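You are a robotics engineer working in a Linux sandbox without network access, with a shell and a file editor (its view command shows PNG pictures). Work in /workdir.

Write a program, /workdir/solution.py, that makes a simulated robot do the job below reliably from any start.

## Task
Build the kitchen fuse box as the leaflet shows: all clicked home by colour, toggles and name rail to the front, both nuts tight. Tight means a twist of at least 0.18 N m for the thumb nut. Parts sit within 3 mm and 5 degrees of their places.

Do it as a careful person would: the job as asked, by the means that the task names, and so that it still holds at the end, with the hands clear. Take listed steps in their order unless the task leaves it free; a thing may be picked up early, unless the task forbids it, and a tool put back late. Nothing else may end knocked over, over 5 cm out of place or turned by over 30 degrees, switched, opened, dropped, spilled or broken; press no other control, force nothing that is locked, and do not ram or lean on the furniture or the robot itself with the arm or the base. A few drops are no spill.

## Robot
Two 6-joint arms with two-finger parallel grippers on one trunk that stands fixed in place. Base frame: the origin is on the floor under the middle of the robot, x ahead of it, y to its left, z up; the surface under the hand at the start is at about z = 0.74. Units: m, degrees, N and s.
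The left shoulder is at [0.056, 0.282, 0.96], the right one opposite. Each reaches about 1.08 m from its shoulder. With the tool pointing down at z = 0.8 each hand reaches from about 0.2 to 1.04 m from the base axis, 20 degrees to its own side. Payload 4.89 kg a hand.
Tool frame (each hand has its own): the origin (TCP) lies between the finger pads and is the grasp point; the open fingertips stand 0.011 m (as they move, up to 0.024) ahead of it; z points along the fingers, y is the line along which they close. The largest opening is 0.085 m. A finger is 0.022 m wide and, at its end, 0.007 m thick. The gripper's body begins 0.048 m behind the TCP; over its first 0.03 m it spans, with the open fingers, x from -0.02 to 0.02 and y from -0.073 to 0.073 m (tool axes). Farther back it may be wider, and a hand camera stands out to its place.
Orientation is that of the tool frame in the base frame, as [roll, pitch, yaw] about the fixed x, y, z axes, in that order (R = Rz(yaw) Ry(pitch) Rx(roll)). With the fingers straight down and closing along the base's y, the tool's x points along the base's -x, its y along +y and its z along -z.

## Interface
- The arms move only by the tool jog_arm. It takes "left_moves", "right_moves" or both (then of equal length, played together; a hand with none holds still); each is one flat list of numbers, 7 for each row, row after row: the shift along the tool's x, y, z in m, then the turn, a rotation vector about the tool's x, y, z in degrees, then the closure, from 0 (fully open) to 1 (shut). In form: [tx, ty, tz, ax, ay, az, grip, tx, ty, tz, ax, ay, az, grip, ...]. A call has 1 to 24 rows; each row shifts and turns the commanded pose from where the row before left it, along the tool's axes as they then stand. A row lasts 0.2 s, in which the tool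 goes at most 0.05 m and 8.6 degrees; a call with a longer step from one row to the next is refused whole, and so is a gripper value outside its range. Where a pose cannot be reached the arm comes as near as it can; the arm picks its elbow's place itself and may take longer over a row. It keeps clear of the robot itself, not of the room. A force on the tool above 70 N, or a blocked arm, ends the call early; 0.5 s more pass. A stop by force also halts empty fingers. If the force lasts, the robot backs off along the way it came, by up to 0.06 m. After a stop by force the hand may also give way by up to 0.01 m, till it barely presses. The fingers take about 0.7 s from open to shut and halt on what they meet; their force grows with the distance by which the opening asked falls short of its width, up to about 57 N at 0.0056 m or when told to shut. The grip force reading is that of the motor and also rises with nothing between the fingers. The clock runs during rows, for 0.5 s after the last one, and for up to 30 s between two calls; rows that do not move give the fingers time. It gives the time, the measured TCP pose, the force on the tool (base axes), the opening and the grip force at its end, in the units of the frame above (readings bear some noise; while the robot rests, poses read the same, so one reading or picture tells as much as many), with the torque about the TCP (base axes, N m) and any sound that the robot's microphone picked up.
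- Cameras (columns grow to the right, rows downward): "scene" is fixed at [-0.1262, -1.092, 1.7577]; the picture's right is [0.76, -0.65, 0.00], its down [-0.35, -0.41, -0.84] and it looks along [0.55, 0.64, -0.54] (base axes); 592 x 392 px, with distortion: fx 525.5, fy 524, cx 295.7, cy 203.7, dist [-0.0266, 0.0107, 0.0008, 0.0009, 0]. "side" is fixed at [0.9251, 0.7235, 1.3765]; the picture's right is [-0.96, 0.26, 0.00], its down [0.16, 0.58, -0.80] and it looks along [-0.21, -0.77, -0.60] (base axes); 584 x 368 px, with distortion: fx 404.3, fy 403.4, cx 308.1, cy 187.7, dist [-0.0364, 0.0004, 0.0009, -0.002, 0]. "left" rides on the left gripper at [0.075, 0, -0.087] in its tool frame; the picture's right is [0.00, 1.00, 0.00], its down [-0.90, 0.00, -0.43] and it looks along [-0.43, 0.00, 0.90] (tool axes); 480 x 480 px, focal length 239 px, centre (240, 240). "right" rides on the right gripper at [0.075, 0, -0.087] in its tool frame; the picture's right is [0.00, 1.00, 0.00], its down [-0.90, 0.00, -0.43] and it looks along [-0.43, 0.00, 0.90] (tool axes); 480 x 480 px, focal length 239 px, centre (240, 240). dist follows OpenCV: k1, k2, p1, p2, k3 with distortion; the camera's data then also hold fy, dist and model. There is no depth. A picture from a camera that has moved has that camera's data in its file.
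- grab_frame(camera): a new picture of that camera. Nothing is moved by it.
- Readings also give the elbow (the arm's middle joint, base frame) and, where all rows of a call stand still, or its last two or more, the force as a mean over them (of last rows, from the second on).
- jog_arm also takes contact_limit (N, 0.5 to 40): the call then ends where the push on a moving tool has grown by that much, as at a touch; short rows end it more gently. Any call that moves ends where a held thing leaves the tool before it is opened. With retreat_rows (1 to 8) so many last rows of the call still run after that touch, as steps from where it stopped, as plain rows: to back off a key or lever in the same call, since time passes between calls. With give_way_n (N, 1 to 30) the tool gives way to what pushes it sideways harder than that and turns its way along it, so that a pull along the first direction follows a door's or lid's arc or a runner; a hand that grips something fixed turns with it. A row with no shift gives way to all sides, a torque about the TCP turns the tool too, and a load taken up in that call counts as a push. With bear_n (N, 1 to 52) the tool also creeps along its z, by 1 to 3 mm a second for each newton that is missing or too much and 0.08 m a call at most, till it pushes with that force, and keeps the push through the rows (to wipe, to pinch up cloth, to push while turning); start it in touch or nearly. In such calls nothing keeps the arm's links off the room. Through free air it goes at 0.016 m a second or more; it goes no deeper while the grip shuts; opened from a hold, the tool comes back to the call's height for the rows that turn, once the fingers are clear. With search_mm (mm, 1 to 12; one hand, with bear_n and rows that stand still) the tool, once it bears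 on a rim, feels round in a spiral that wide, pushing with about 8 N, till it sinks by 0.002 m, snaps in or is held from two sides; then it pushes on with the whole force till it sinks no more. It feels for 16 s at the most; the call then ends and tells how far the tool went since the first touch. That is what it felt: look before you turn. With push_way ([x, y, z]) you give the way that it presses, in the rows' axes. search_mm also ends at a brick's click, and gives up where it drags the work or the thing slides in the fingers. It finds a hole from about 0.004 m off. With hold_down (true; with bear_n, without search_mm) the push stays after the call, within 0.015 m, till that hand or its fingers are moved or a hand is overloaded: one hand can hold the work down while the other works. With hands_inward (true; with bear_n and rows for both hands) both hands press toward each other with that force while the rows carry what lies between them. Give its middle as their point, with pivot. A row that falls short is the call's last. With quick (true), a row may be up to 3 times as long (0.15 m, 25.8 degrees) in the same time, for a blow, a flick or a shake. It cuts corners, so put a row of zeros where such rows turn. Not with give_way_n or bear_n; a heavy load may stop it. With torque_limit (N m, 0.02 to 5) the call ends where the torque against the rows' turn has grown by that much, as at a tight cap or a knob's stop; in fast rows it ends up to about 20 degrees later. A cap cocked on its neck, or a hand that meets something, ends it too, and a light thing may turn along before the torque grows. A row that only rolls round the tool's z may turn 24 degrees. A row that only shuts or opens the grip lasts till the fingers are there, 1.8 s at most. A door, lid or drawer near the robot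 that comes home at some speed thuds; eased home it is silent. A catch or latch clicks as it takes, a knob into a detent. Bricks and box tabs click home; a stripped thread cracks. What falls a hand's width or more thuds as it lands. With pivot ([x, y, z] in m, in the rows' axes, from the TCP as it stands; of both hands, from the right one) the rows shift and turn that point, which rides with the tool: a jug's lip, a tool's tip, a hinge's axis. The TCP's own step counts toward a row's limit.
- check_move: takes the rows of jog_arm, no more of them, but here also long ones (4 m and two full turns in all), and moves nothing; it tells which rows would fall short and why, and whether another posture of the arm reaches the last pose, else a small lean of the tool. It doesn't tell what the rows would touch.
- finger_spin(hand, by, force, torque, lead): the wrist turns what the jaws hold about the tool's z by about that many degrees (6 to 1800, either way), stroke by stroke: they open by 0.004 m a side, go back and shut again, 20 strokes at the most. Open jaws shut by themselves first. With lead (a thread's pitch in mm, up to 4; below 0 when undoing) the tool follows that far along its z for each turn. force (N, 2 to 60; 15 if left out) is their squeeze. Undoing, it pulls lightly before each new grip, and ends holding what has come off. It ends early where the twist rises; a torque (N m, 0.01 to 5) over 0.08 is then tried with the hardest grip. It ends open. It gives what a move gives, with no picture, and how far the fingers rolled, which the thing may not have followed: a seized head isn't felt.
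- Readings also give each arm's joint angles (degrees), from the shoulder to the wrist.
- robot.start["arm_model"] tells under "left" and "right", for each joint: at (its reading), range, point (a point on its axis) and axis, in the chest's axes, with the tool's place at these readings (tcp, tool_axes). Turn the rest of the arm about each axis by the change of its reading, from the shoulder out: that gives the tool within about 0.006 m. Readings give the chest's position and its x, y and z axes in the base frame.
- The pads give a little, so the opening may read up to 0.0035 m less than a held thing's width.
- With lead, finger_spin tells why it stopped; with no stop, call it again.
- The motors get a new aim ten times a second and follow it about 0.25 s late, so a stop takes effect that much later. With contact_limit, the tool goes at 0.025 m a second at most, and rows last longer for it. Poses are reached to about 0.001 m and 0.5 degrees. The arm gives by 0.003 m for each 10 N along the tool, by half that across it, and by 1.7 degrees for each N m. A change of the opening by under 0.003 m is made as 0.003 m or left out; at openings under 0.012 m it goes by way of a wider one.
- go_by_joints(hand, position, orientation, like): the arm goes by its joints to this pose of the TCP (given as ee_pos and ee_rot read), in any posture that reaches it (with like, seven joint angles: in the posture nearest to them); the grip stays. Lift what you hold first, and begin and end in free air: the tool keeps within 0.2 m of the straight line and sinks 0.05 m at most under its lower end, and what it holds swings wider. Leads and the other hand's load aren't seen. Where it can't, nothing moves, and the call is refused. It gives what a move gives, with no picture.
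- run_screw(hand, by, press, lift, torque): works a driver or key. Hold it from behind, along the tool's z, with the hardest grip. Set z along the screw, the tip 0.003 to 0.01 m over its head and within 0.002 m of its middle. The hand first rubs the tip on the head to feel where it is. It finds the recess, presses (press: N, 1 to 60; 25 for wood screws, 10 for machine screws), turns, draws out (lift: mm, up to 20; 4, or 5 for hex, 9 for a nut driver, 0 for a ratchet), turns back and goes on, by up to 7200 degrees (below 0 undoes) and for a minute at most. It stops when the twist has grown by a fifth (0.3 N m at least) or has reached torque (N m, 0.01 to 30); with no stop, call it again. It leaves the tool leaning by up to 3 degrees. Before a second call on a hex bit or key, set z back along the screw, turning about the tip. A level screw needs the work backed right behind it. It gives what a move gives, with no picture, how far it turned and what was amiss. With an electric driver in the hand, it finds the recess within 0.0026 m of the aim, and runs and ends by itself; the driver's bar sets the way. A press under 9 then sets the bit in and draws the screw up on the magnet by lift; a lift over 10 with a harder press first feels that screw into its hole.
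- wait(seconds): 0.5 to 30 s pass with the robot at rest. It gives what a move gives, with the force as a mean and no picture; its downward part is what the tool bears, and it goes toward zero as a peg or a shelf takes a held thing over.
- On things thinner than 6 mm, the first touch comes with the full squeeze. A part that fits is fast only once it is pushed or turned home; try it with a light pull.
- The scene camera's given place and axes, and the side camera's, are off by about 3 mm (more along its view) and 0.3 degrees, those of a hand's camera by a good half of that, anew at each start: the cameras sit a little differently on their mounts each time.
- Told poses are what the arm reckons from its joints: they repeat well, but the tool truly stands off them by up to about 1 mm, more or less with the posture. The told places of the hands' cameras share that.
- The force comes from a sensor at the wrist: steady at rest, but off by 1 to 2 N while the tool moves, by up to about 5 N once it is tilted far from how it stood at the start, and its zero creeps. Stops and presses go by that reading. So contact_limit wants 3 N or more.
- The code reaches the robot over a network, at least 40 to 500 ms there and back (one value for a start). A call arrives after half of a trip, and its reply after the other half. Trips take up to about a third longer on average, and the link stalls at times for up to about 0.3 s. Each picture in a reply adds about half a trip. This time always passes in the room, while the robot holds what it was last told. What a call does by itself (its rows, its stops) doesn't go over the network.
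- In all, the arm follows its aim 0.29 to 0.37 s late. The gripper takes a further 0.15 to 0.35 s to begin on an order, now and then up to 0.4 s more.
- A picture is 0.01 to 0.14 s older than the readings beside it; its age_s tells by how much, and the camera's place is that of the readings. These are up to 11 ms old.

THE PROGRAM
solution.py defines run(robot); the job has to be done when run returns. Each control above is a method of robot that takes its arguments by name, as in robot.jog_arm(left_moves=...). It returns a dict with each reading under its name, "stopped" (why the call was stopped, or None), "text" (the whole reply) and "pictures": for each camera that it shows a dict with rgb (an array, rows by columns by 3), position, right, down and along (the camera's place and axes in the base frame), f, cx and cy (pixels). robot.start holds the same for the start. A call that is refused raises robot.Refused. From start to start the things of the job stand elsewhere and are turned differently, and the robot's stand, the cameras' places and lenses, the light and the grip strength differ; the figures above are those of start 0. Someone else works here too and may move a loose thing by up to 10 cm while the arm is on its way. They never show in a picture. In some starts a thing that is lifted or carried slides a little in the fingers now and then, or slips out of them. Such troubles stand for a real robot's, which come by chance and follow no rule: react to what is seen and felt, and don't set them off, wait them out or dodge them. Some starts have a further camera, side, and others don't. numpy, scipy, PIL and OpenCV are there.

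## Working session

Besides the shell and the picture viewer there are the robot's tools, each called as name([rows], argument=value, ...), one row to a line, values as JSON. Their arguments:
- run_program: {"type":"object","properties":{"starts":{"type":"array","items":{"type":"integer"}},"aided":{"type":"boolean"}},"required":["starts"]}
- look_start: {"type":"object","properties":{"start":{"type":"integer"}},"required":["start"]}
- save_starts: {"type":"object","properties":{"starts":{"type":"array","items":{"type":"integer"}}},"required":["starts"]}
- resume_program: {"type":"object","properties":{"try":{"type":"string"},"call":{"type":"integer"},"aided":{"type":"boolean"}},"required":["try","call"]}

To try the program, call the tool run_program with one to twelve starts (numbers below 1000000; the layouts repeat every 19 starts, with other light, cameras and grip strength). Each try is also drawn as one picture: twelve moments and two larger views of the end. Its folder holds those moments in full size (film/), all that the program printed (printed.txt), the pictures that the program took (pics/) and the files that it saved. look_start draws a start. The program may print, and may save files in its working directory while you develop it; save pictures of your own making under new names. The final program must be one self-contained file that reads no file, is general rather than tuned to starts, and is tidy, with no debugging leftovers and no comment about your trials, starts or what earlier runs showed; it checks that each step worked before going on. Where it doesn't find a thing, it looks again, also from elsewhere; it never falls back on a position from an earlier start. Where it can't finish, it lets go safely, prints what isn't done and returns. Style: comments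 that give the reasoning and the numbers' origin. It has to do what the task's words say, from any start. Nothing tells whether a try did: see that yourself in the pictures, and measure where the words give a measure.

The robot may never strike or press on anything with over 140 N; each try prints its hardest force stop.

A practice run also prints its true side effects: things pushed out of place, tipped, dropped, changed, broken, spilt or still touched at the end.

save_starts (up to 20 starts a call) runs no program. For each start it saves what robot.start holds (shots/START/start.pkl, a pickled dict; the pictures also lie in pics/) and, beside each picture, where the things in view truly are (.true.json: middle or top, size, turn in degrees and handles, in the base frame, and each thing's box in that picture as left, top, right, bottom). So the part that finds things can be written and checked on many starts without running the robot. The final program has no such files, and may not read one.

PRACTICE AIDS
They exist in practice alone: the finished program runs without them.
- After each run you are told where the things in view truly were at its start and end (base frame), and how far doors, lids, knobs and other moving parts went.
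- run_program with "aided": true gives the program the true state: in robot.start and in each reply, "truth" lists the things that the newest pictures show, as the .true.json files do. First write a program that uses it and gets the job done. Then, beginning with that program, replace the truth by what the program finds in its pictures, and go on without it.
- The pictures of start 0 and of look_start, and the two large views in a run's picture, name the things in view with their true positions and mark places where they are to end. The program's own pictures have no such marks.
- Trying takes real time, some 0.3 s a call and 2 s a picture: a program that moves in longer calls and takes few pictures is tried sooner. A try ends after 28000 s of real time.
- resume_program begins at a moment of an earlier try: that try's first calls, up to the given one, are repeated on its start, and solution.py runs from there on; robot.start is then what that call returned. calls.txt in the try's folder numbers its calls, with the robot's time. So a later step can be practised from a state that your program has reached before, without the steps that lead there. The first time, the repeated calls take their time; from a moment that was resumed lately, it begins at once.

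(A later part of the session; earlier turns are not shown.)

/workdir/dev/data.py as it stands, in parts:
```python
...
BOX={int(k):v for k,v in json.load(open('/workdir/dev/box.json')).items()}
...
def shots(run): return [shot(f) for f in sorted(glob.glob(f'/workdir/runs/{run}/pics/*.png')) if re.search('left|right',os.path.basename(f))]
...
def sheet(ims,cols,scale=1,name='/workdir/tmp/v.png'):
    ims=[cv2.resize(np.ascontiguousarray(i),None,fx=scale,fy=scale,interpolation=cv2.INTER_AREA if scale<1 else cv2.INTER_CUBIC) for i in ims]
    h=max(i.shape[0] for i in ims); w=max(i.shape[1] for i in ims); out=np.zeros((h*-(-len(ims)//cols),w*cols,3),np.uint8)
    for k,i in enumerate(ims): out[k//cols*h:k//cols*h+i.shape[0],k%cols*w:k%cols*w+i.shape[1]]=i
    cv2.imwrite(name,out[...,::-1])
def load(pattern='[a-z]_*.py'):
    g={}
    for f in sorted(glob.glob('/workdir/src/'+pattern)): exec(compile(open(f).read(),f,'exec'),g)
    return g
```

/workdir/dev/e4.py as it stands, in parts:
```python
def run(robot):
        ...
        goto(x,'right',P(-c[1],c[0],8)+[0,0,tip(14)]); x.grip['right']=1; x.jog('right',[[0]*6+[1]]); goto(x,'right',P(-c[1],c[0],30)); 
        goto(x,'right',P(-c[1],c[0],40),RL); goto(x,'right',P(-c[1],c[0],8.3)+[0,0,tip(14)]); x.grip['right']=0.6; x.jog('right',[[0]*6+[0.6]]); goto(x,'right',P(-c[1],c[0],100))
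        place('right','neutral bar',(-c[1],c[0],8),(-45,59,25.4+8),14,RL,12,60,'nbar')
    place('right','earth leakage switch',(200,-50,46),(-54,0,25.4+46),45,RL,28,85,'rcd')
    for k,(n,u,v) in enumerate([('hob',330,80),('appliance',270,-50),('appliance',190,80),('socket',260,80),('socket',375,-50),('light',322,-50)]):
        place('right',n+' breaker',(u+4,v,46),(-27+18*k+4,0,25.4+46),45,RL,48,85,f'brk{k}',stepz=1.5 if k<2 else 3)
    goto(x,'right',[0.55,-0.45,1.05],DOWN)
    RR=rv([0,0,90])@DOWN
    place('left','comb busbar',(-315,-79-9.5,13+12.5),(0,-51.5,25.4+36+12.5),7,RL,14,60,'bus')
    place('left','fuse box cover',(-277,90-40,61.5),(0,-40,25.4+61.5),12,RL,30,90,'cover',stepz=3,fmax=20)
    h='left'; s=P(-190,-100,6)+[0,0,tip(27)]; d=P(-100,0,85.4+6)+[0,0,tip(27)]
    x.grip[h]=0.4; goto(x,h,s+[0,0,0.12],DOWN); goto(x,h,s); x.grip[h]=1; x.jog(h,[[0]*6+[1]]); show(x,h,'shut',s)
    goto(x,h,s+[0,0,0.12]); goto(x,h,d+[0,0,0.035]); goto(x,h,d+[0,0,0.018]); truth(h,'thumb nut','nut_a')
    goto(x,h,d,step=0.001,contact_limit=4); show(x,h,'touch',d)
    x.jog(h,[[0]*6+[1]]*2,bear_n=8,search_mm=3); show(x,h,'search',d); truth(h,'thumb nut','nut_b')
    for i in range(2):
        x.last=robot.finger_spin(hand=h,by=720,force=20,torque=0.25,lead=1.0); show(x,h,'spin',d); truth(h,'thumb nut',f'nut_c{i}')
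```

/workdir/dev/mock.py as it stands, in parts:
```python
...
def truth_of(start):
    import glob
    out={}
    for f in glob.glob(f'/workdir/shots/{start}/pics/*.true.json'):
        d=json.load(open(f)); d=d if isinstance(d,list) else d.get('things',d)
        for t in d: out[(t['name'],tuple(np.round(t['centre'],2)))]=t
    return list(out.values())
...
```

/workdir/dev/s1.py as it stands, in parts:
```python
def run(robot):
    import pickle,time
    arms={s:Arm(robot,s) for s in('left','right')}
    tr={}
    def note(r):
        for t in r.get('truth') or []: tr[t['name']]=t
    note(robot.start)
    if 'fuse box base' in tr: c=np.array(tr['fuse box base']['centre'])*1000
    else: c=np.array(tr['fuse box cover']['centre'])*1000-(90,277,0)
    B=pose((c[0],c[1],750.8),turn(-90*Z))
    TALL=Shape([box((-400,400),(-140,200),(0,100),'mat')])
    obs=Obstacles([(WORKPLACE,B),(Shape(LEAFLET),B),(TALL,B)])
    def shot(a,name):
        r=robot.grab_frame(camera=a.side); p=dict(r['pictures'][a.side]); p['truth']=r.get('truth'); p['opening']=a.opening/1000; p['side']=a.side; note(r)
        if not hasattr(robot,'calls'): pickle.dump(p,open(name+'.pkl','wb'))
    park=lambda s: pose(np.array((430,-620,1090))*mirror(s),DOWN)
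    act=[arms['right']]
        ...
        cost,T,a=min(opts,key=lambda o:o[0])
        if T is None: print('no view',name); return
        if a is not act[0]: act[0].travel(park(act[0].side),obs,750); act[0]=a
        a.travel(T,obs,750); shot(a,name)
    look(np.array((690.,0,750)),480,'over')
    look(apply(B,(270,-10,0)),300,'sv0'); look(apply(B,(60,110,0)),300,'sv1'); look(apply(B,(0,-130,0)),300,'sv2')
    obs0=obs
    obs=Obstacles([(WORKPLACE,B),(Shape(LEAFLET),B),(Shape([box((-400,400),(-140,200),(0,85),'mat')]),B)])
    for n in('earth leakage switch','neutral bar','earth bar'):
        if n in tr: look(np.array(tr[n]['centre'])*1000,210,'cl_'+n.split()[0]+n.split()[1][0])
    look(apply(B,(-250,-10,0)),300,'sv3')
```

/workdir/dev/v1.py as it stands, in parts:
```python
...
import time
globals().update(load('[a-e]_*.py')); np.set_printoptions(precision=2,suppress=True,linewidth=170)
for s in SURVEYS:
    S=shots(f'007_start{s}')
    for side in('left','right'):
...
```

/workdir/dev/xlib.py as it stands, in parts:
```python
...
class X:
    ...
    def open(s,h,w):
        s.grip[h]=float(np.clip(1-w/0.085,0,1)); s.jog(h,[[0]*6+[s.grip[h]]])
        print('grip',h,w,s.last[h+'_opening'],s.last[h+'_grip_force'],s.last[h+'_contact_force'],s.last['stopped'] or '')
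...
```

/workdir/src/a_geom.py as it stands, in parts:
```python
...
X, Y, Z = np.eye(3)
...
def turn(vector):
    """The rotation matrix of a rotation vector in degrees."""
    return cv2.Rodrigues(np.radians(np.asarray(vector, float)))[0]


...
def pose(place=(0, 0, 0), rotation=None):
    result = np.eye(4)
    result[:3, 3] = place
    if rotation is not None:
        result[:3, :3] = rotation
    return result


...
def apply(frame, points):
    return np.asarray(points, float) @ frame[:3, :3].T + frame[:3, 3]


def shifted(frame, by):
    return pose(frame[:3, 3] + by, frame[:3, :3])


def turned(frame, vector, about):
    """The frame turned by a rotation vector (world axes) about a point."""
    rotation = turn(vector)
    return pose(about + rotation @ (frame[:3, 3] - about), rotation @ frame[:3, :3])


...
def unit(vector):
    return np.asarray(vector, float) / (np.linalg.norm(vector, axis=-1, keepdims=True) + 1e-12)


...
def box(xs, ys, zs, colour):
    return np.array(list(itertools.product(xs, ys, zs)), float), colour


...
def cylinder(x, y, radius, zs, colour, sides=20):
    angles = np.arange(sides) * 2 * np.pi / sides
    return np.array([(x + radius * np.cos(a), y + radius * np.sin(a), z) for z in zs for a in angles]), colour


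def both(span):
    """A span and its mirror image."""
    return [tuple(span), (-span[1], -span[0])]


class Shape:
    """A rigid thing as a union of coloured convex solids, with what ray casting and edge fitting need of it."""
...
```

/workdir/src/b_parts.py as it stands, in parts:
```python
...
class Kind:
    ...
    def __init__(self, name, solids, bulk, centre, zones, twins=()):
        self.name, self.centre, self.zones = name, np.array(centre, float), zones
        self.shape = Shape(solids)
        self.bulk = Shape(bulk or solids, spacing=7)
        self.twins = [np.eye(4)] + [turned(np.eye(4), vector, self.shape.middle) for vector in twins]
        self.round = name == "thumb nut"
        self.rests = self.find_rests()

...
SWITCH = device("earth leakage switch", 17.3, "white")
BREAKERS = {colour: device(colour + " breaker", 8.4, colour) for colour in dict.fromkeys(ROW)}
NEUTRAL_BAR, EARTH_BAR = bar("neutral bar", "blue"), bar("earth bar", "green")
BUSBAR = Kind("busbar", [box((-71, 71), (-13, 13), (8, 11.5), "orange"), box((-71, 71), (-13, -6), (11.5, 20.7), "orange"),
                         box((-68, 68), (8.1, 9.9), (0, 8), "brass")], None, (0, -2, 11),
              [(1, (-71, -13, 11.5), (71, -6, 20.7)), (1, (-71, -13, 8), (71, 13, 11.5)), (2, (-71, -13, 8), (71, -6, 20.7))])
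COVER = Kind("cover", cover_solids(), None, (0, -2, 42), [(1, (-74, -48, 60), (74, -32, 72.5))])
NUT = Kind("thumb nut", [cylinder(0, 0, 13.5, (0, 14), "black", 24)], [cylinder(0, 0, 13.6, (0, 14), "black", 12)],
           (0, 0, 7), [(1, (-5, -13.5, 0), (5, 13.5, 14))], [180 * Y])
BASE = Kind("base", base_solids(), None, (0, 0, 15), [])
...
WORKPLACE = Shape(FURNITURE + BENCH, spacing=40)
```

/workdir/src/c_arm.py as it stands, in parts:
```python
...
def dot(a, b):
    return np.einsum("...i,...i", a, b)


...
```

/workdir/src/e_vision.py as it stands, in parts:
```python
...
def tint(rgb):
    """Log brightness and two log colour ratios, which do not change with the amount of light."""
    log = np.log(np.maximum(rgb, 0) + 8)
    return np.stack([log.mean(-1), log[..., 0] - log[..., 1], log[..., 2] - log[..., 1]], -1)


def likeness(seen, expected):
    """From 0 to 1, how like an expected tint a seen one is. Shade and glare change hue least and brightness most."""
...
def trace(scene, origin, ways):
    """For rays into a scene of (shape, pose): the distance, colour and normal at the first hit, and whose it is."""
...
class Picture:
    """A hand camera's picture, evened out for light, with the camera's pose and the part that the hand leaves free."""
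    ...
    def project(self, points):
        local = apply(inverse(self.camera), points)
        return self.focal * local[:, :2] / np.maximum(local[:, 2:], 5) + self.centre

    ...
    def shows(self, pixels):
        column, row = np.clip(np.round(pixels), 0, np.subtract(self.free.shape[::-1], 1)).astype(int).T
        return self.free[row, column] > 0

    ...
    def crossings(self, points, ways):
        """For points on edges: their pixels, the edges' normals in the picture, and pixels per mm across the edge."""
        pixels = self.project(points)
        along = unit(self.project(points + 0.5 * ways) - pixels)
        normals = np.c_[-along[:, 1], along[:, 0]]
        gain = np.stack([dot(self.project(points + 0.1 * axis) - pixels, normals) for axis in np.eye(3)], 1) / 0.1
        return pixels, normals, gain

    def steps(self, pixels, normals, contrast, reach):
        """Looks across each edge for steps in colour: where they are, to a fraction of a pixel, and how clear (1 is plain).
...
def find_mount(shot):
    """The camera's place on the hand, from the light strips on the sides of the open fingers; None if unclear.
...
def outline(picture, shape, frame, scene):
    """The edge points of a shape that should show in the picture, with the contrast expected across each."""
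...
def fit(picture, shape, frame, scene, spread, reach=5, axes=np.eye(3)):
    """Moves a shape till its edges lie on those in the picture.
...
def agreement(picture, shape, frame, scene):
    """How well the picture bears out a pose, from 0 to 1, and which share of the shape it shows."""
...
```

```bash
cd /workdir; cat >> src/e_vision.py <<'E'


CELL, LEVEL, WAYS = 2.5, 5.0, 12  # the template search's steps: mm across, mm up, and edge directions per half turn


def spread_out(points, count):
    """The indices of that many points, each as far as can be from those before it."""
    chosen, distance = [], np.full(len(points), np.inf)
    for _ in range(count):
        chosen.append(distance.argmax())
        distance = np.minimum(distance, np.linalg.norm(points - points[chosen[-1]], axis=1))
    return np.array(chosen)


@functools.lru_cache(maxsize=None)
def template(kind, rest):
    """What shows of a resting part from straight above: 40 edge points with their headings, 40 coloured points."""
    frame, eye = kind.rests[rest], 1e4 * Z
    scene = [(kind.shape, frame)]
    points, ways = apply(frame, kind.shape.edge_points), kind.shape.edge_ways @ frame[:3, :3].T
    sides = [trace(scene, eye, unit(points + s * np.cross(Z, ways) - eye)) for s in (-1.2, 1.2)]
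    heights = [np.where(owner == 0, eye[2] - depth, -5) for depth, _, _, owner in sides]
    differ = (np.abs(sides[0][1] - sides[1][1]).max(1) > 35) | (np.minimum(*heights) < 0)
    edges = np.flatnonzero(differ & (np.abs(np.maximum(*heights) - points[:, 2]) < 3) & (np.abs(ways[:, 2]) < 0.8))
    edges = edges[spread_out(points[edges], 40)]
    grid = np.stack(np.meshgrid(*np.linspace(points.min(0), points.max(0), 42)[1:-1, :2].T, [0]), -1).reshape(-1, 3)
    depth, colour, _, owner = trace(scene, eye, unit(grid - eye))
    grid, colour = (eye + unit(grid - eye) * depth[:, None])[owner == 0], colour[owner == 0]
    materials, material, counts = np.unique(colour, axis=0, return_inverse=True, return_counts=True)
    # Strong colours and small patches get more than their share, as they tell most.
    shares = np.sqrt(counts) * (0.5 + np.linalg.norm(tint(materials)[:, 1:], axis=1))
    faces = [(point, tuple(materials[i])) for i, count in enumerate(np.floor(40 * shares / shares.sum()).astype(int)) if count
             for point in grid[material == i][np.linspace(0, counts[i] - 1, count + 2).astype(int)[1:-1]]]
    return points[edges], np.degrees(np.arctan2(ways[edges, 1], ways[edges, 0])), faces


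class Overhead:
    """A picture as seen from straight above, level by level, between two corners in x and y."""

    def __init__(self, picture, low, high, floor):
        self.picture, self.low, self.floor = picture, np.array(low[:2]), floor
        self.size = tuple(int(n) for n in np.subtract(high[:2], low[:2]) // CELL + 1)
        blur = max(0.5, 0.4 * CELL * picture.focal / abs(picture.eye[2] - floor))
        self.source = np.dstack([tint(cv2.GaussianBlur(picture.rgb, (0, 0), blur)), picture.free])
        self.layers, self.maps = {}, {}

    def layer(self, level):
        """At one height: the tints, what is hidden, and the edges' strength and doubled direction."""
        if level not in self.layers:
            picture = self.picture
            corner = np.array([*self.low, self.floor + level * LEVEL])
            to_camera = picture.camera[:3, :3].T @ np.stack([CELL * X, CELL * Y, corner - picture.eye], 1)
            lens = np.array([[picture.focal, 0, picture.centre[0]], [0, picture.focal, picture.centre[1]], [0, 0, 1]])
            flat = cv2.warpPerspective(self.source, lens @ to_camera, self.size, flags=cv2.INTER_LINEAR | cv2.WARP_INVERSE_MAP)
            ahead = np.add.outer(to_camera[2, 1] * np.arange(self.size[1]), to_camera[2, 0] * np.arange(self.size[0])) + to_camera[2, 2] > 0
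            hidden = cv2.erode(flat[..., 3] * ahead, np.ones((3, 3))) < 0.99
            dx, dy = (cv2.Sobel(flat[..., :3], cv2.CV_32F, *order, scale=0.25) for order in ((1, 0), (0, 1)))
            power = dot(dx, dx) + dot(dy, dy) + 1e-6
            self.layers[level] = flat[..., :3], hidden, np.tanh(power / 0.02), (dot(dy, dy) - dot(dx, dx)) / power, -2 * dot(dx, dy) / power
        return self.layers[level]

    def map(self, level, what):
        """From 0 to 3, how well each cell suits an edge (what: its direction's number) or a face (what: its colour)."""
        if (level, what) not in self.maps:
            tints, hidden, strength, cosine, sine = self.layer(level)
            if isinstance(what, tuple):
                suits = likeness(tints, tint(np.float32(what)))
            else:
                along = np.maximum(np.float32(np.cos(2 * np.pi * what / WAYS)) * cosine + np.float32(np.sin(2 * np.pi * what / WAYS)) * sine, 0)
                suits = cv2.dilate(strength * along ** 2, cv2.getStructuringElement(cv2.MORPH_CROSS, (3, 3)))
            suits = (3.49 * suits + 0.3).astype(np.uint8)
            suits[hidden] = 1
            self.maps[level, what] = np.pad(suits, 70)
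        return self.maps[level, what]

    def matches(self, kind, rest, count):
        """The poses at which a resting part's template matches best, each with its score from 0 to 1."""
        points, headings, faces = template(kind, rest)
        points = np.vstack([points] + [point for point, _ in faces])
        levels = np.round(points[:, 2] / LEVEL).astype(int).tolist()
        step = min(12, np.degrees(2.4 * CELL / np.linalg.norm(points[:, :2], axis=1).max()))
        yaws = [0] if kind.round and not rest else np.arange(0, 360, step)
        width, height = self.size
        best, best_yaw = np.zeros((height, width), np.uint8), np.zeros((height, width), np.uint8)
        for i, yaw in enumerate(yaws):
            cells = (np.round(points @ turn(yaw * Z).T / CELL).astype(int) + 70).tolist()
            whats = (np.round((headings + yaw) * WAYS / 180).astype(int) % WAYS).tolist() + [colour for _, colour in faces]
            total = np.zeros_like(best)
            for (x, y, _), level, what in zip(cells, levels, whats):
                total += self.map(level, what)[y:y + height, x:x + width]
            best_yaw[total > best] = i
            np.maximum(best, total, out=best)
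        found = []
        for _ in range(count):
            y, x = np.unravel_index(best.argmax(), best.shape)
            place = (*(self.low + CELL * np.array([x, y])), self.floor)
            found.append((best[y, x] / 3 / len(points), pose(place, turn(yaws[best_yaw[y, x]] * Z)) @ kind.rests[rest]))
            cv2.circle(best, (int(x), int(y)), int(0.35 * kind.shape.radius / CELL) + 3, 0, -1)
        return found


def rested(picture, kind, frame, scene):
    """A pose moved along the line of sight, which keeps its look, till it stands on what is under it."""
    for _ in range(2):
        middle = apply(frame, kind.centre)
        ground = 2000 - trace(scene, np.array([*middle[:2], 2000]), -Z[None])[0][0]
        rise = np.clip(ground - apply(frame, kind.shape.corners)[:, 2].min(), -40, 90)
        frame = shifted(frame, (middle - picture.eye) * rise / (middle - picture.eye)[2])
    return frame


def fit_lying(picture, kind, frame, scene, reach=5):
    """Fits a part that lies flat as posed or, if that agrees clearly better, tilted. Gives score, share seen, pose."""
    flat = fit(picture, kind.shape, frame, scene, (8, 8, 0.7, 0.4, 0.4, 0.01 if kind.round else 8), reach)
    result = (*agreement(picture, kind.shape, flat, scene), flat)
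    if 0.25 < result[0] < 0.88:
        loose = flat
        for _ in range(2):
            loose = fit(picture, kind.shape, loose, scene, (6, 6, 5, 6, 6, 0.01 if kind.round else 5), 4)
        other = (*agreement(picture, kind.shape, loose, scene), loose)
        if other[0] > result[0] + 0.07:
            return other
    return result
E
cd dev; cat > v2.py <<'E'
from data import *
import time,sys
globals().update(load('[a-e]_*.py')); np.set_printoptions(precision=1,suppress=True,linewidth=170)
KIND={'fuse box cover':COVER,'earth leakage switch':SWITCH,'hob breaker':BREAKERS['yellow'],'appliance breaker':BREAKERS['blue'],'socket breaker':BREAKERS['grey'],'light breaker':BREAKERS['red'],'neutral bar':NEUTRAL_BAR,'earth bar':EARTH_BAR,'comb busbar':BUSBAR,'thumb nut':NUT,'fuse box base':BASE}
def truths(s):
    T=[(KIND[t['name']],np.array(t['centre'])*1000) for t in truth_of(s%19) if t['name'] in KIND and t['name']!='fuse box base']
    return T+[(BASE,np.array([*BOX[s%19],800.]))]
def draw(pic,items):
    im=np.clip(255*(pic.rgb/255.).clip(0,2)**0.7,0,255).astype(np.uint8); im=cv2.resize(im,None,fx=2,fy=2,interpolation=cv2.INTER_CUBIC)
    for kind,frame,scene,txt in items:
        ch,_=outline(pic,kind.shape,frame,scene)
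        for u in pic.project(apply(frame,kind.shape.edge_points[ch])): cv2.circle(im,tuple(np.round(u*2+0.5).astype(int).tolist()),0,(255,0,255),-1)
        cv2.putText(im,txt,tuple(np.round(pic.project(apply(frame,kind.shape.middle)[None])[0]*2).astype(int).tolist()),0,0.5,(255,255,0),1)
    return im
if __name__=='__main__':
  rows=[]
  for s in map(int,sys.argv[1].split(',')):
    S=shots(f'007_start{s}'); M={p['side']:find_mount(p) for p in S[:2]}; T=truths(s); B=pose((*BOX[s%19],750.8),turn(-90*Z))
    for k in map(int,sys.argv[2].split(',')):
        p=S[k]; t=time.time(); pic=Picture(p,M[p['side']],85); c=apply(B,[(-410,-250,0),(410,215,0)]); o=Overhead(pic,c.min(0),c.max(0),750.8); items=[]; tm=0
        for kind in dict.fromkeys(KIND.values()):
            scene=[(WORKPLACE,B)]+([] if kind is BASE else [(BASE.shape,B)])
            for r in range({SWITCH:3,NEUTRAL_BAR:2,EARTH_BAR:2}.get(kind,1)):
                t0=time.time(); ms=o.matches(kind,r,4); tm+=time.time()-t0
                for cs,fr in ms:
                    if cs<0.5: continue
                    best=None
                    for flip in(0,180):
                        f=rested(pic,kind,turned(fr,flip*Z,apply(fr,kind.shape.middle)),scene); res=fit_lying(pic,kind,f,scene); agreement(pic,kind.shape,res[2],scene)
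                        if best is None or res[0]>best[0]: best=(*res,getattr(agreement,'last',(0,0)),flip)
                    sc,sh,f,ec,flip=best; mid=apply(f,kind.shape.middle); d=min((mid-c for kk,c in T if kk is kind),key=np.linalg.norm)
                    rows.append((s,k,kind.name,r,cs,sc,sh,*ec,np.linalg.norm(d),flip))
                    if len(sys.argv)>3 and (sc>0.4 or np.linalg.norm(d)<12): print(f'{s} {k} {kind.name[:14]:14s} r{r} coarse {cs:.2f} score {sc:.2f} e {ec[0]:.2f} c {ec[1]:.2f} share {sh:.2f} flip {flip}',d if np.linalg.norm(d)<30 else 'FALSE')
                    if sc>0.5: items.append((kind,f,scene,f'{sc:.2f}'))
        if len(sys.argv)>3: print('time',time.time()-t,tm)
  pickle.dump(rows,open('/workdir/tmp/rows.pkl','wb'))
  sheet([draw(pic,items)[:640]],1)
E
python3 v2.py 19 3 v
```

```text
19 3 yellow breaker r0 coarse 0.76 score 0.61 e 0.73 c 0.68 share 1.00 flip 0 [0.7 0.5 0.3]
19 3 yellow breaker r0 coarse 0.59 score 0.49 e 0.93 c 0.27 share 1.00 flip 0 FALSE
19 3 blue breaker   r0 coarse 0.80 score 0.62 e 0.72 c 0.74 share 1.00 flip 0 [0.8 0.3 0.2]
19 3 blue breaker   r0 coarse 0.80 score 0.70 e 0.82 c 0.73 share 1.00 flip 180 [ 0.4 -0.   0.3]
19 3 blue breaker   r0 coarse 0.60 score 0.56 e 0.93 c 0.36 share 1.00 flip 0 FALSE
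19 3 grey breaker   r0 coarse 0.87 score 0.86 e 0.93 c 0.86 share 1.00 flip 0 [ 0.6 -0.1  0.5]
19 3 grey breaker   r0 coarse 0.77 score 0.57 e 0.62 c 0.85 share 1.00 flip 0 [0.6 0.  0.3]
19 3 red breaker    r0 coarse 0.80 score 0.59 e 0.70 c 0.70 share 1.00 flip 0 [0.6 0.4 0.4]
time 2.8733699321746826 0.6605668067932129
```

```bash
cd /workdir/dev; cat > v3.py <<'E'
from v2 import *
# per-edge support overlay at truth-initialised fits
def overlay(pic,kind,frame,scene,z=4):
    shape=kind.shape; ch,con=outline(pic,shape,frame,scene)
    px,n,_=pic.crossings(apply(frame,shape.edge_points[ch]),shape.edge_ways[ch]@frame[:3,:3].T); pl,cl=pic.steps(px,n,con,2)
    sup=(np.minimum(1,2*cl)*np.exp(-0.5*(pl/0.8)**2)).max(1); w=np.clip(np.linalg.norm(con,axis=1)/0.6,0.15,1)
    c=pic.project(apply(frame,shape.corners)); lo=np.maximum(c.min(0)-8,0).astype(int); hi=(c.max(0)+8).astype(int); z=330/max(hi-lo)
    im=np.clip(255*(pic.rgb/255.).clip(0,2)**0.8,0,255).astype(np.uint8)[lo[1]:hi[1],lo[0]:hi[0]]; im=cv2.resize(im,None,fx=z,fy=z,interpolation=cv2.INTER_CUBIC)
    for u,s_,w_ in zip(px,sup,w): cv2.circle(im,tuple(np.round((u-lo+0.5)*z-0.5).astype(int).tolist()),2 if w_>0.6 else 1,(0,255,0) if s_>0.6 else (255,0,255),-1)
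    return im
if __name__=='__main__':
    ims=[]
    for s,k in((19,3),(28,3)):
        S=shots(f'007_start{s}'); M={p['side']:find_mount(p) for p in S[:2]}; B=pose((*BOX[s%19],750.8),turn(-90*Z)); p=S[k]; pic=Picture(p,M[p['side']],85)
        T=[(kk,pose((*c[:2],750.8),turn(-90*Z))) for kk,c in truths(s) if 'breaker' in kk.name]
        for kind,f in T[:4]:
            scene=[(WORKPLACE,B),(BASE.shape,B)]+[(k2.shape,f2) for k2,f2 in T if f2 is not f]
            sc,sh,f=fit_lying(pic,kind,f,scene); print(kind.name,sc,agreement.last); ims.append(overlay(pic,kind,f,scene))
    sheet(ims,4)
E
python3 v3.py
```

```text
yellow breaker 0.60612260122075 (np.float64(0.736847078178829), np.float64(0.69078957287277))
blue breaker 0.6971488418288284 (np.float64(0.807267496672525), np.float64(0.710735517558594))
blue breaker 0.6171963791207572 (np.float64(0.7185027581331173), np.float64(0.7365156696967269))
grey breaker 0.571496822229223 (np.float64(0.6213073421574195), np.float64(0.8380725365959881))
yellow breaker 0.6275998066611044 (np.float64(0.7584759786927333), np.float64(0.6760760134548867))
blue breaker 0.6818701597375881 (np.float64(0.8173752970391562), np.float64(0.6821163923799742))
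blue breaker 0.607642298392946 (np.float64(0.6965547098243536), np.float64(0.7608359321071478))
grey breaker 0.5775816917252903 (np.float64(0.6912774354758744), np.float64(0.723456338880389))
```

View /workdir/tmp/v.png

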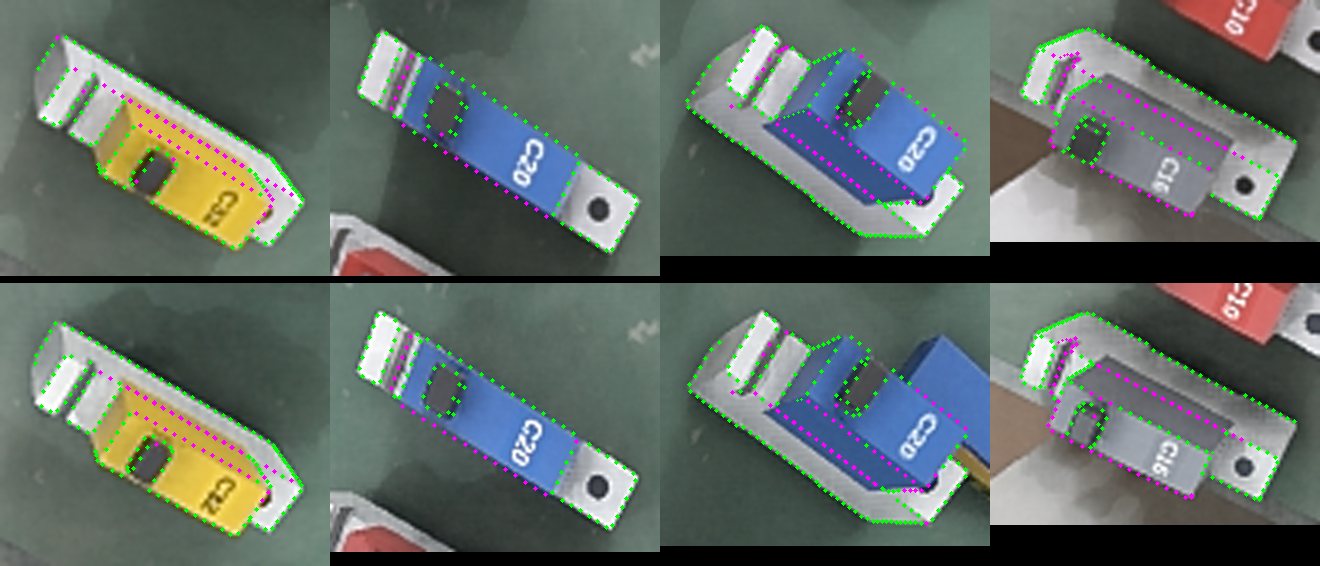

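```bash
cd /workdir/dev; cat dims.json | tr -d ' \n' | cut -c1-1500; cat > v4.py <<'E'
from v3 import *
ims=[]; s=2; B=pose((*BOX[2],750.8),turn(-90*Z))
T=[(kk,pose((*c[:2],750.8),turn(-90*Z))) for kk,c in truths(s) if 'breaker' in kk.name or kk is SWITCH]
for f in sorted(glob.glob('../runs/004_start2/rcd*.pkl')):
    p=pickle.load(open(f,'rb')); pic=Picture(p,find_mount(p),85)
    for kind,fr in T:
        if kind is SWITCH or (kind.name[0]=='b' and fr[0,3]<650):
            scene=[(WORKPLACE,B),(BASE.shape,B)]+[(k2.shape,f2) for k2,f2 in T if f2 is not fr]
            sc,sh,f=fit_lying(pic,kind,fr,scene); print(kind.name,round(sc,2),sh,(f-fr)[:3,3]); ims.append(overlay(pic,kind,f,scene))
sheet(ims,4)
E
python3 v4.py
```

```text
{"wood_x":129.68524763865196,"wood_y":89.73732813108553,"wood_z":16.858055424166253,"pl_x":117.55021863588793,"pl_y":77.50729399512412,"pl_z":25.373886858003686,"pl_c":-0.09871631829003095,"rail_y":18.005652225001203,"rail_c":0.42244962142771486,"rail_z":32.10998517089701,"st_in":72.95271417860437,"st_out":79.74022266468491,"st_y":21.74224150992264,"st_z":45.21634849256684,"st_c":0.10004380268202698,"post_x":100.03669556651134,"post_y":0.1816396955733646,"post_r":8.071736624668311,"post_z":83.21463950082027,"stud_r":2.7421687211460783,"stud_z":99.00000000000459,"h_x":45.02783627582282,"h_y":59.163325146099375,"h_in":35.53776347814292,"h_out":38.41527699914378,"h_iy":7.590534766682164,"h_oy":10.367322527991808,"h_z":31.269967712105277,"h_gap":12.150032988089093,"mk_x":14.979548157819089,"mk_y":4.017995454704001,"lab_y":-66.02289133116219,"lab_h":5.435697525520661,"lab_x0":-72.21062920293075,"lab_p":18.003624647492813,"d_w":8.199668530880157,"r_w":17.160674211332164,"d_y":41.24197790449883,"d_sh":43.853580887155694,"d_ny":22.539540035411637,"d_nz":66.01314161256316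,"t0":-15.40943902429877,"t1":-8.556873222441123,"t_z":72.34689649218203,"t_in":3.073513265963905,"f_in":17.730699518646162,"f_z":6.72776687645942,"sl0":-34.67271142311626,"sl1":-31.161173642738976,"sl_z":31.788810644503116,"d_ch":0.9356462163142791,"b_x":34.705549568287246,"b_y":6.931633568073739,"b_z":17.114428107645985,"br_x":31.798691548000104,"br_y":3.918537019302046,"br_z":21.358012833989473,"c_x":118.2216575876
earth leakage switch 0.74 1.0 [0.1 0.5 0.4]
blue breaker 0.58 1.0 [0.1 0.5 0.4]
earth leakage switch 0.74 1.0 [-0.2  0.2  0.4]
blue breaker 0.6 1.0 [-0.1 -0.   0.5]
earth leakage switch 0.66 1.0 [-0.7  0.   1.2]
blue breaker 0.61 0.6687422166874222 [-0.7 -0.   1. ]
earth leakage switch 0.72 1.0 [-1.5 -0.   0.8]
blue breaker 0.58 1.0 [-1.6 -0.3  1. ]
```

View /workdir/tmp/v.png

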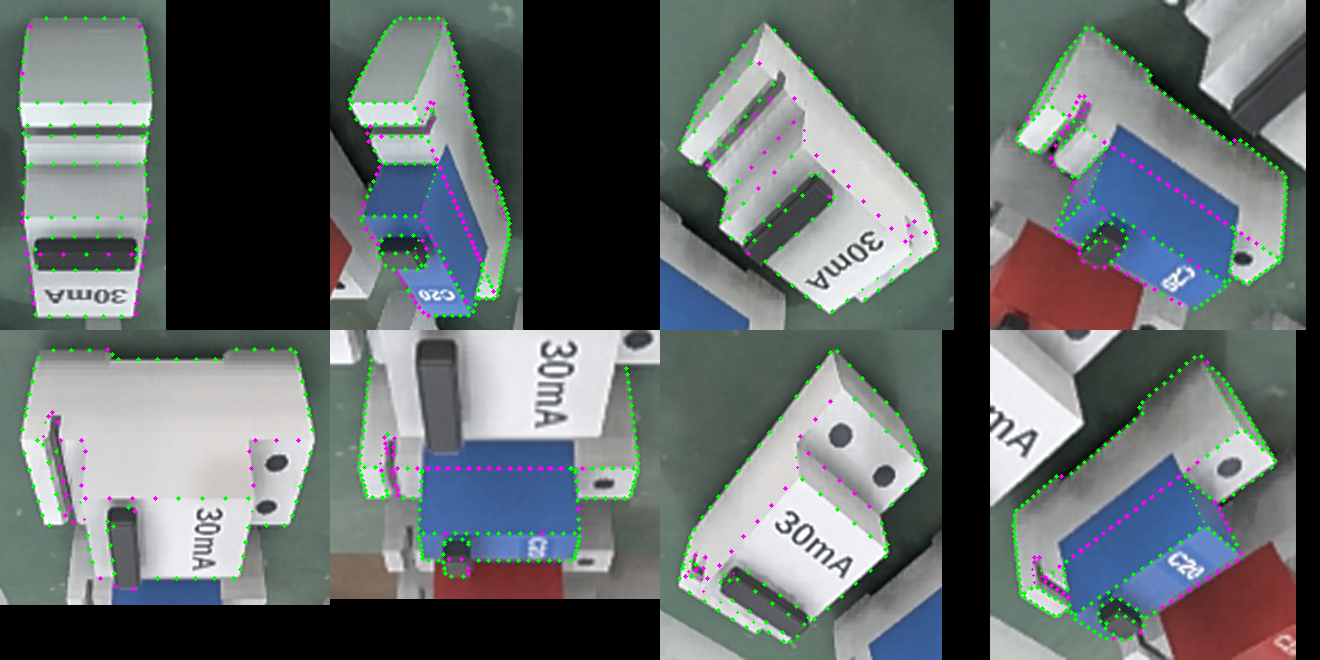

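```bash
cd /workdir/dev; cat > dimfit.py <<'E'
from v3 import *
def dimfit(make,P,obs,rounds=3):
    """make(**P)->solids ; obs = list of [pic, frame, scene]"""
    keys=list(P)
    for r in range(rounds):
        sh=Shape(make(**P),spacing=2); H=np.eye(len(keys))*0.5; g=np.zeros(len(keys)); res=[]
        D=[]
        for k in keys:
            c=np.vstack([c for c,_ in make(**{**P,k:P[k]+0.1})]); D.append((c[sh.ends[:,0]]*(1-sh.shares)+c[sh.ends[:,1]]*sh.shares-sh.edge_points)/0.1)
        D=np.array(D)
        for o in obs:
            pic,f,scene=o; f=o[1]=fit(pic,sh,f,scene,(3,3,1.0,0.5,0.5,3),3); ch,con=outline(pic,sh,f,scene)
            if len(ch)<30: continue
            pts=apply(f,sh.edge_points[ch]); px,n,gain=pic.crossings(pts,sh.edge_ways[ch]@f[:3,:3].T); pl,cl=pic.steps(px,n,con,2)
            tr=np.tanh(cl)/(1+(pl/1.0)**2)**2; b=tr.argmax(1); e=pl[np.arange(len(b)),b]; w=tr.max(1)*np.clip(np.linalg.norm(con,axis=1)/0.6,0.3,1)*min(1,60/len(ch))/0.16
            J=np.c_[np.einsum('kni,ni->nk',D[:,ch]@f[:3,:3].T,gain),gain,np.radians(np.cross(pts-apply(f,sh.middle),gain))]
            A=J.T*w@J; A[-6:,-6:]+=np.diag(np.power([3,3,0.6,0.4,0.4,3],-2.)); bb=J.T@(w*e); K=A[:-6,-6:]@np.linalg.inv(A[-6:,-6:])
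            H+=A[:-6,:-6]-K@A[-6:,:-6]; g+=bb[:-6]-K@bb[-6:]; res+=list(abs(e[tr.max(1)>0.1]))
        d=np.linalg.solve(H,g); P={k:P[k]+v for k,v in zip(keys,d)}
    print('median',np.median(res).round(2),'n',len(obs),{k:(round(float(P[k]),2),round(float(s),2)) for k,s in zip(keys,np.sqrt(np.diag(np.linalg.inv(H))))}); return P
def pics():
    for s in SURVEYS[:8]:
        S=shots(f'007_start{s}'); M={p['side']:find_mount(p) for p in S[:2]}
        for p in S[3:]: yield s,Picture(p,M[p['side']],85)
    for f in sorted(glob.glob('../runs/004_start2/*.pkl')):
        p=pickle.load(open(f,'rb')); yield 2,Picture(p,find_mount(p),85)
def dev(half,nose,y,ny,nz0,sh,top,tx,t0,t1,tz,s0,s1,fi,fz,sy,sr,sx,colour):
    xs=(-half,half)
    feet=[box((1-half,half-1),ys,(0,fz),'white') for ys in both((fi,y))]
    return feet+[box(xs,(-y,y),(fz,nz0),'white'),box(xs,(-y,s0),(nz0,sh),'white'),box(xs,(s1,-ny),(nz0,sh),'white'),box(xs,(ny,y),(nz0,sh),'white'),
      box((-nose,nose),(-ny,ny),(nz0,top),colour),box((-tx,tx),(t0,t1),(top,tz),'black')]+[cylinder(x,sy,sr,(sh-1,sh+.2),'black',8) for x in((0,) if colour!='white' else (-sx,sx))]
if __name__=='__main__':
    obs={k:[] for k in(BREAKERS['blue'],BREAKERS['red'],SWITCH)}
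    for s,pic in pics():
        B=pose((*BOX[s%19],750.8),turn(-90*Z)); T=[(kk,pose((*c[:2],750.8),turn(-90*Z))) for kk,c in truths(s) if 'breaker' in kk.name or kk is SWITCH and s==2]
        for kind,f in T:
            m=apply(f,kind.shape.middle)
            if kind in obs and np.linalg.norm(m-pic.eye)<270 and pic.shows(pic.project(m[None]))[0]:
                obs[kind].append([pic,f,[(WORKPLACE,B),(BASE.shape,B)]+[(k2.shape,f2) for k2,f2 in T if f2 is not f]])
    for kind,o in obs.items():
        h=17.3 if kind is SWITCH else 8.4; col='white' if kind is SWITCH else kind.name.split()[0]
        dimfit(lambda **P:dev(**P,colour=col),dict(half=h,nose=h-.1,y=41,ny=22.5,nz0=32,sh=44,top=66,tx=h-3.2,t0=-15.4,t1=-8.6,tz=72.5,s0=-34.7,s1=-31.3,fi=17.9,fz=6.7,sy=32,sr=3,sx=9),o)
E
python3 dimfit.py
```

```text
median 0.14 n 33 {'half': (8.51, 0.02), 'nose': (7.94, 0.02), 'y': (41.4, 0.04), 'ny': (22.6, 0.03), 'nz0': (32.1, 0.13), 'sh': (43.14, 0.12), 'top': (65.28, 0.13), 'tx': (4.9, 0.04), 't0': (-15.68, 0.05), 't1': (-8.62, 0.05), 'tz': (71.58, 0.14), 's0': (-34.96, 0.06), 's1': (-31.37, 0.08), 'fi': (18.13, 0.16), 'fz': (6.18, 0.14), 'sy': (32.05, 0.08), 'sr': (3.16, 0.06), 'sx': (9.0, 1.41)}
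median 0.13 n 10 {'half': (8.26, 0.06), 'nose': (8.02, 0.05), 'y': (41.3, 0.08), 'ny': (22.46, 0.06), 'nz0': (33.01, 0.2), 'sh': (43.45, 0.2), 'top': (65.61, 0.21), 'tx': (4.88, 0.09), 't0': (-15.42, 0.1), 't1': (-8.39, 0.11), 'tz': (71.83, 0.25), 's0': (-34.72, 0.12), 's1': (-31.23, 0.11), 'fi': (18.17, 0.3), 'fz': (6.3, 0.26), 'sy': (32.06, 0.18), 'sr': (3.1, 0.13), 'sx': (9.0, 1.41)}
median 0.17 n 4 {'half': (17.47, 0.07), 'nose': (16.86, 0.07), 'y': (41.26, 0.11), 'ny': (22.79, 0.1), 'nz0': (31.13, 0.85), 'sh': (43.38, 0.23), 'top': (65.47, 0.24), 'tx': (14.16, 0.12), 't0': (-15.59, 0.11), 't1': (-8.57, 0.13), 'tz': (71.66, 0.28), 's0': (-34.84, 0.14), 's1': (-31.75, 0.15), 'fi': (18.14, 0.3), 'fz': (6.56, 0.31), 'sy': (32.14, 0.19), 'sr': (3.41, 0.13), 'sx': (9.04, 0.17)}
```

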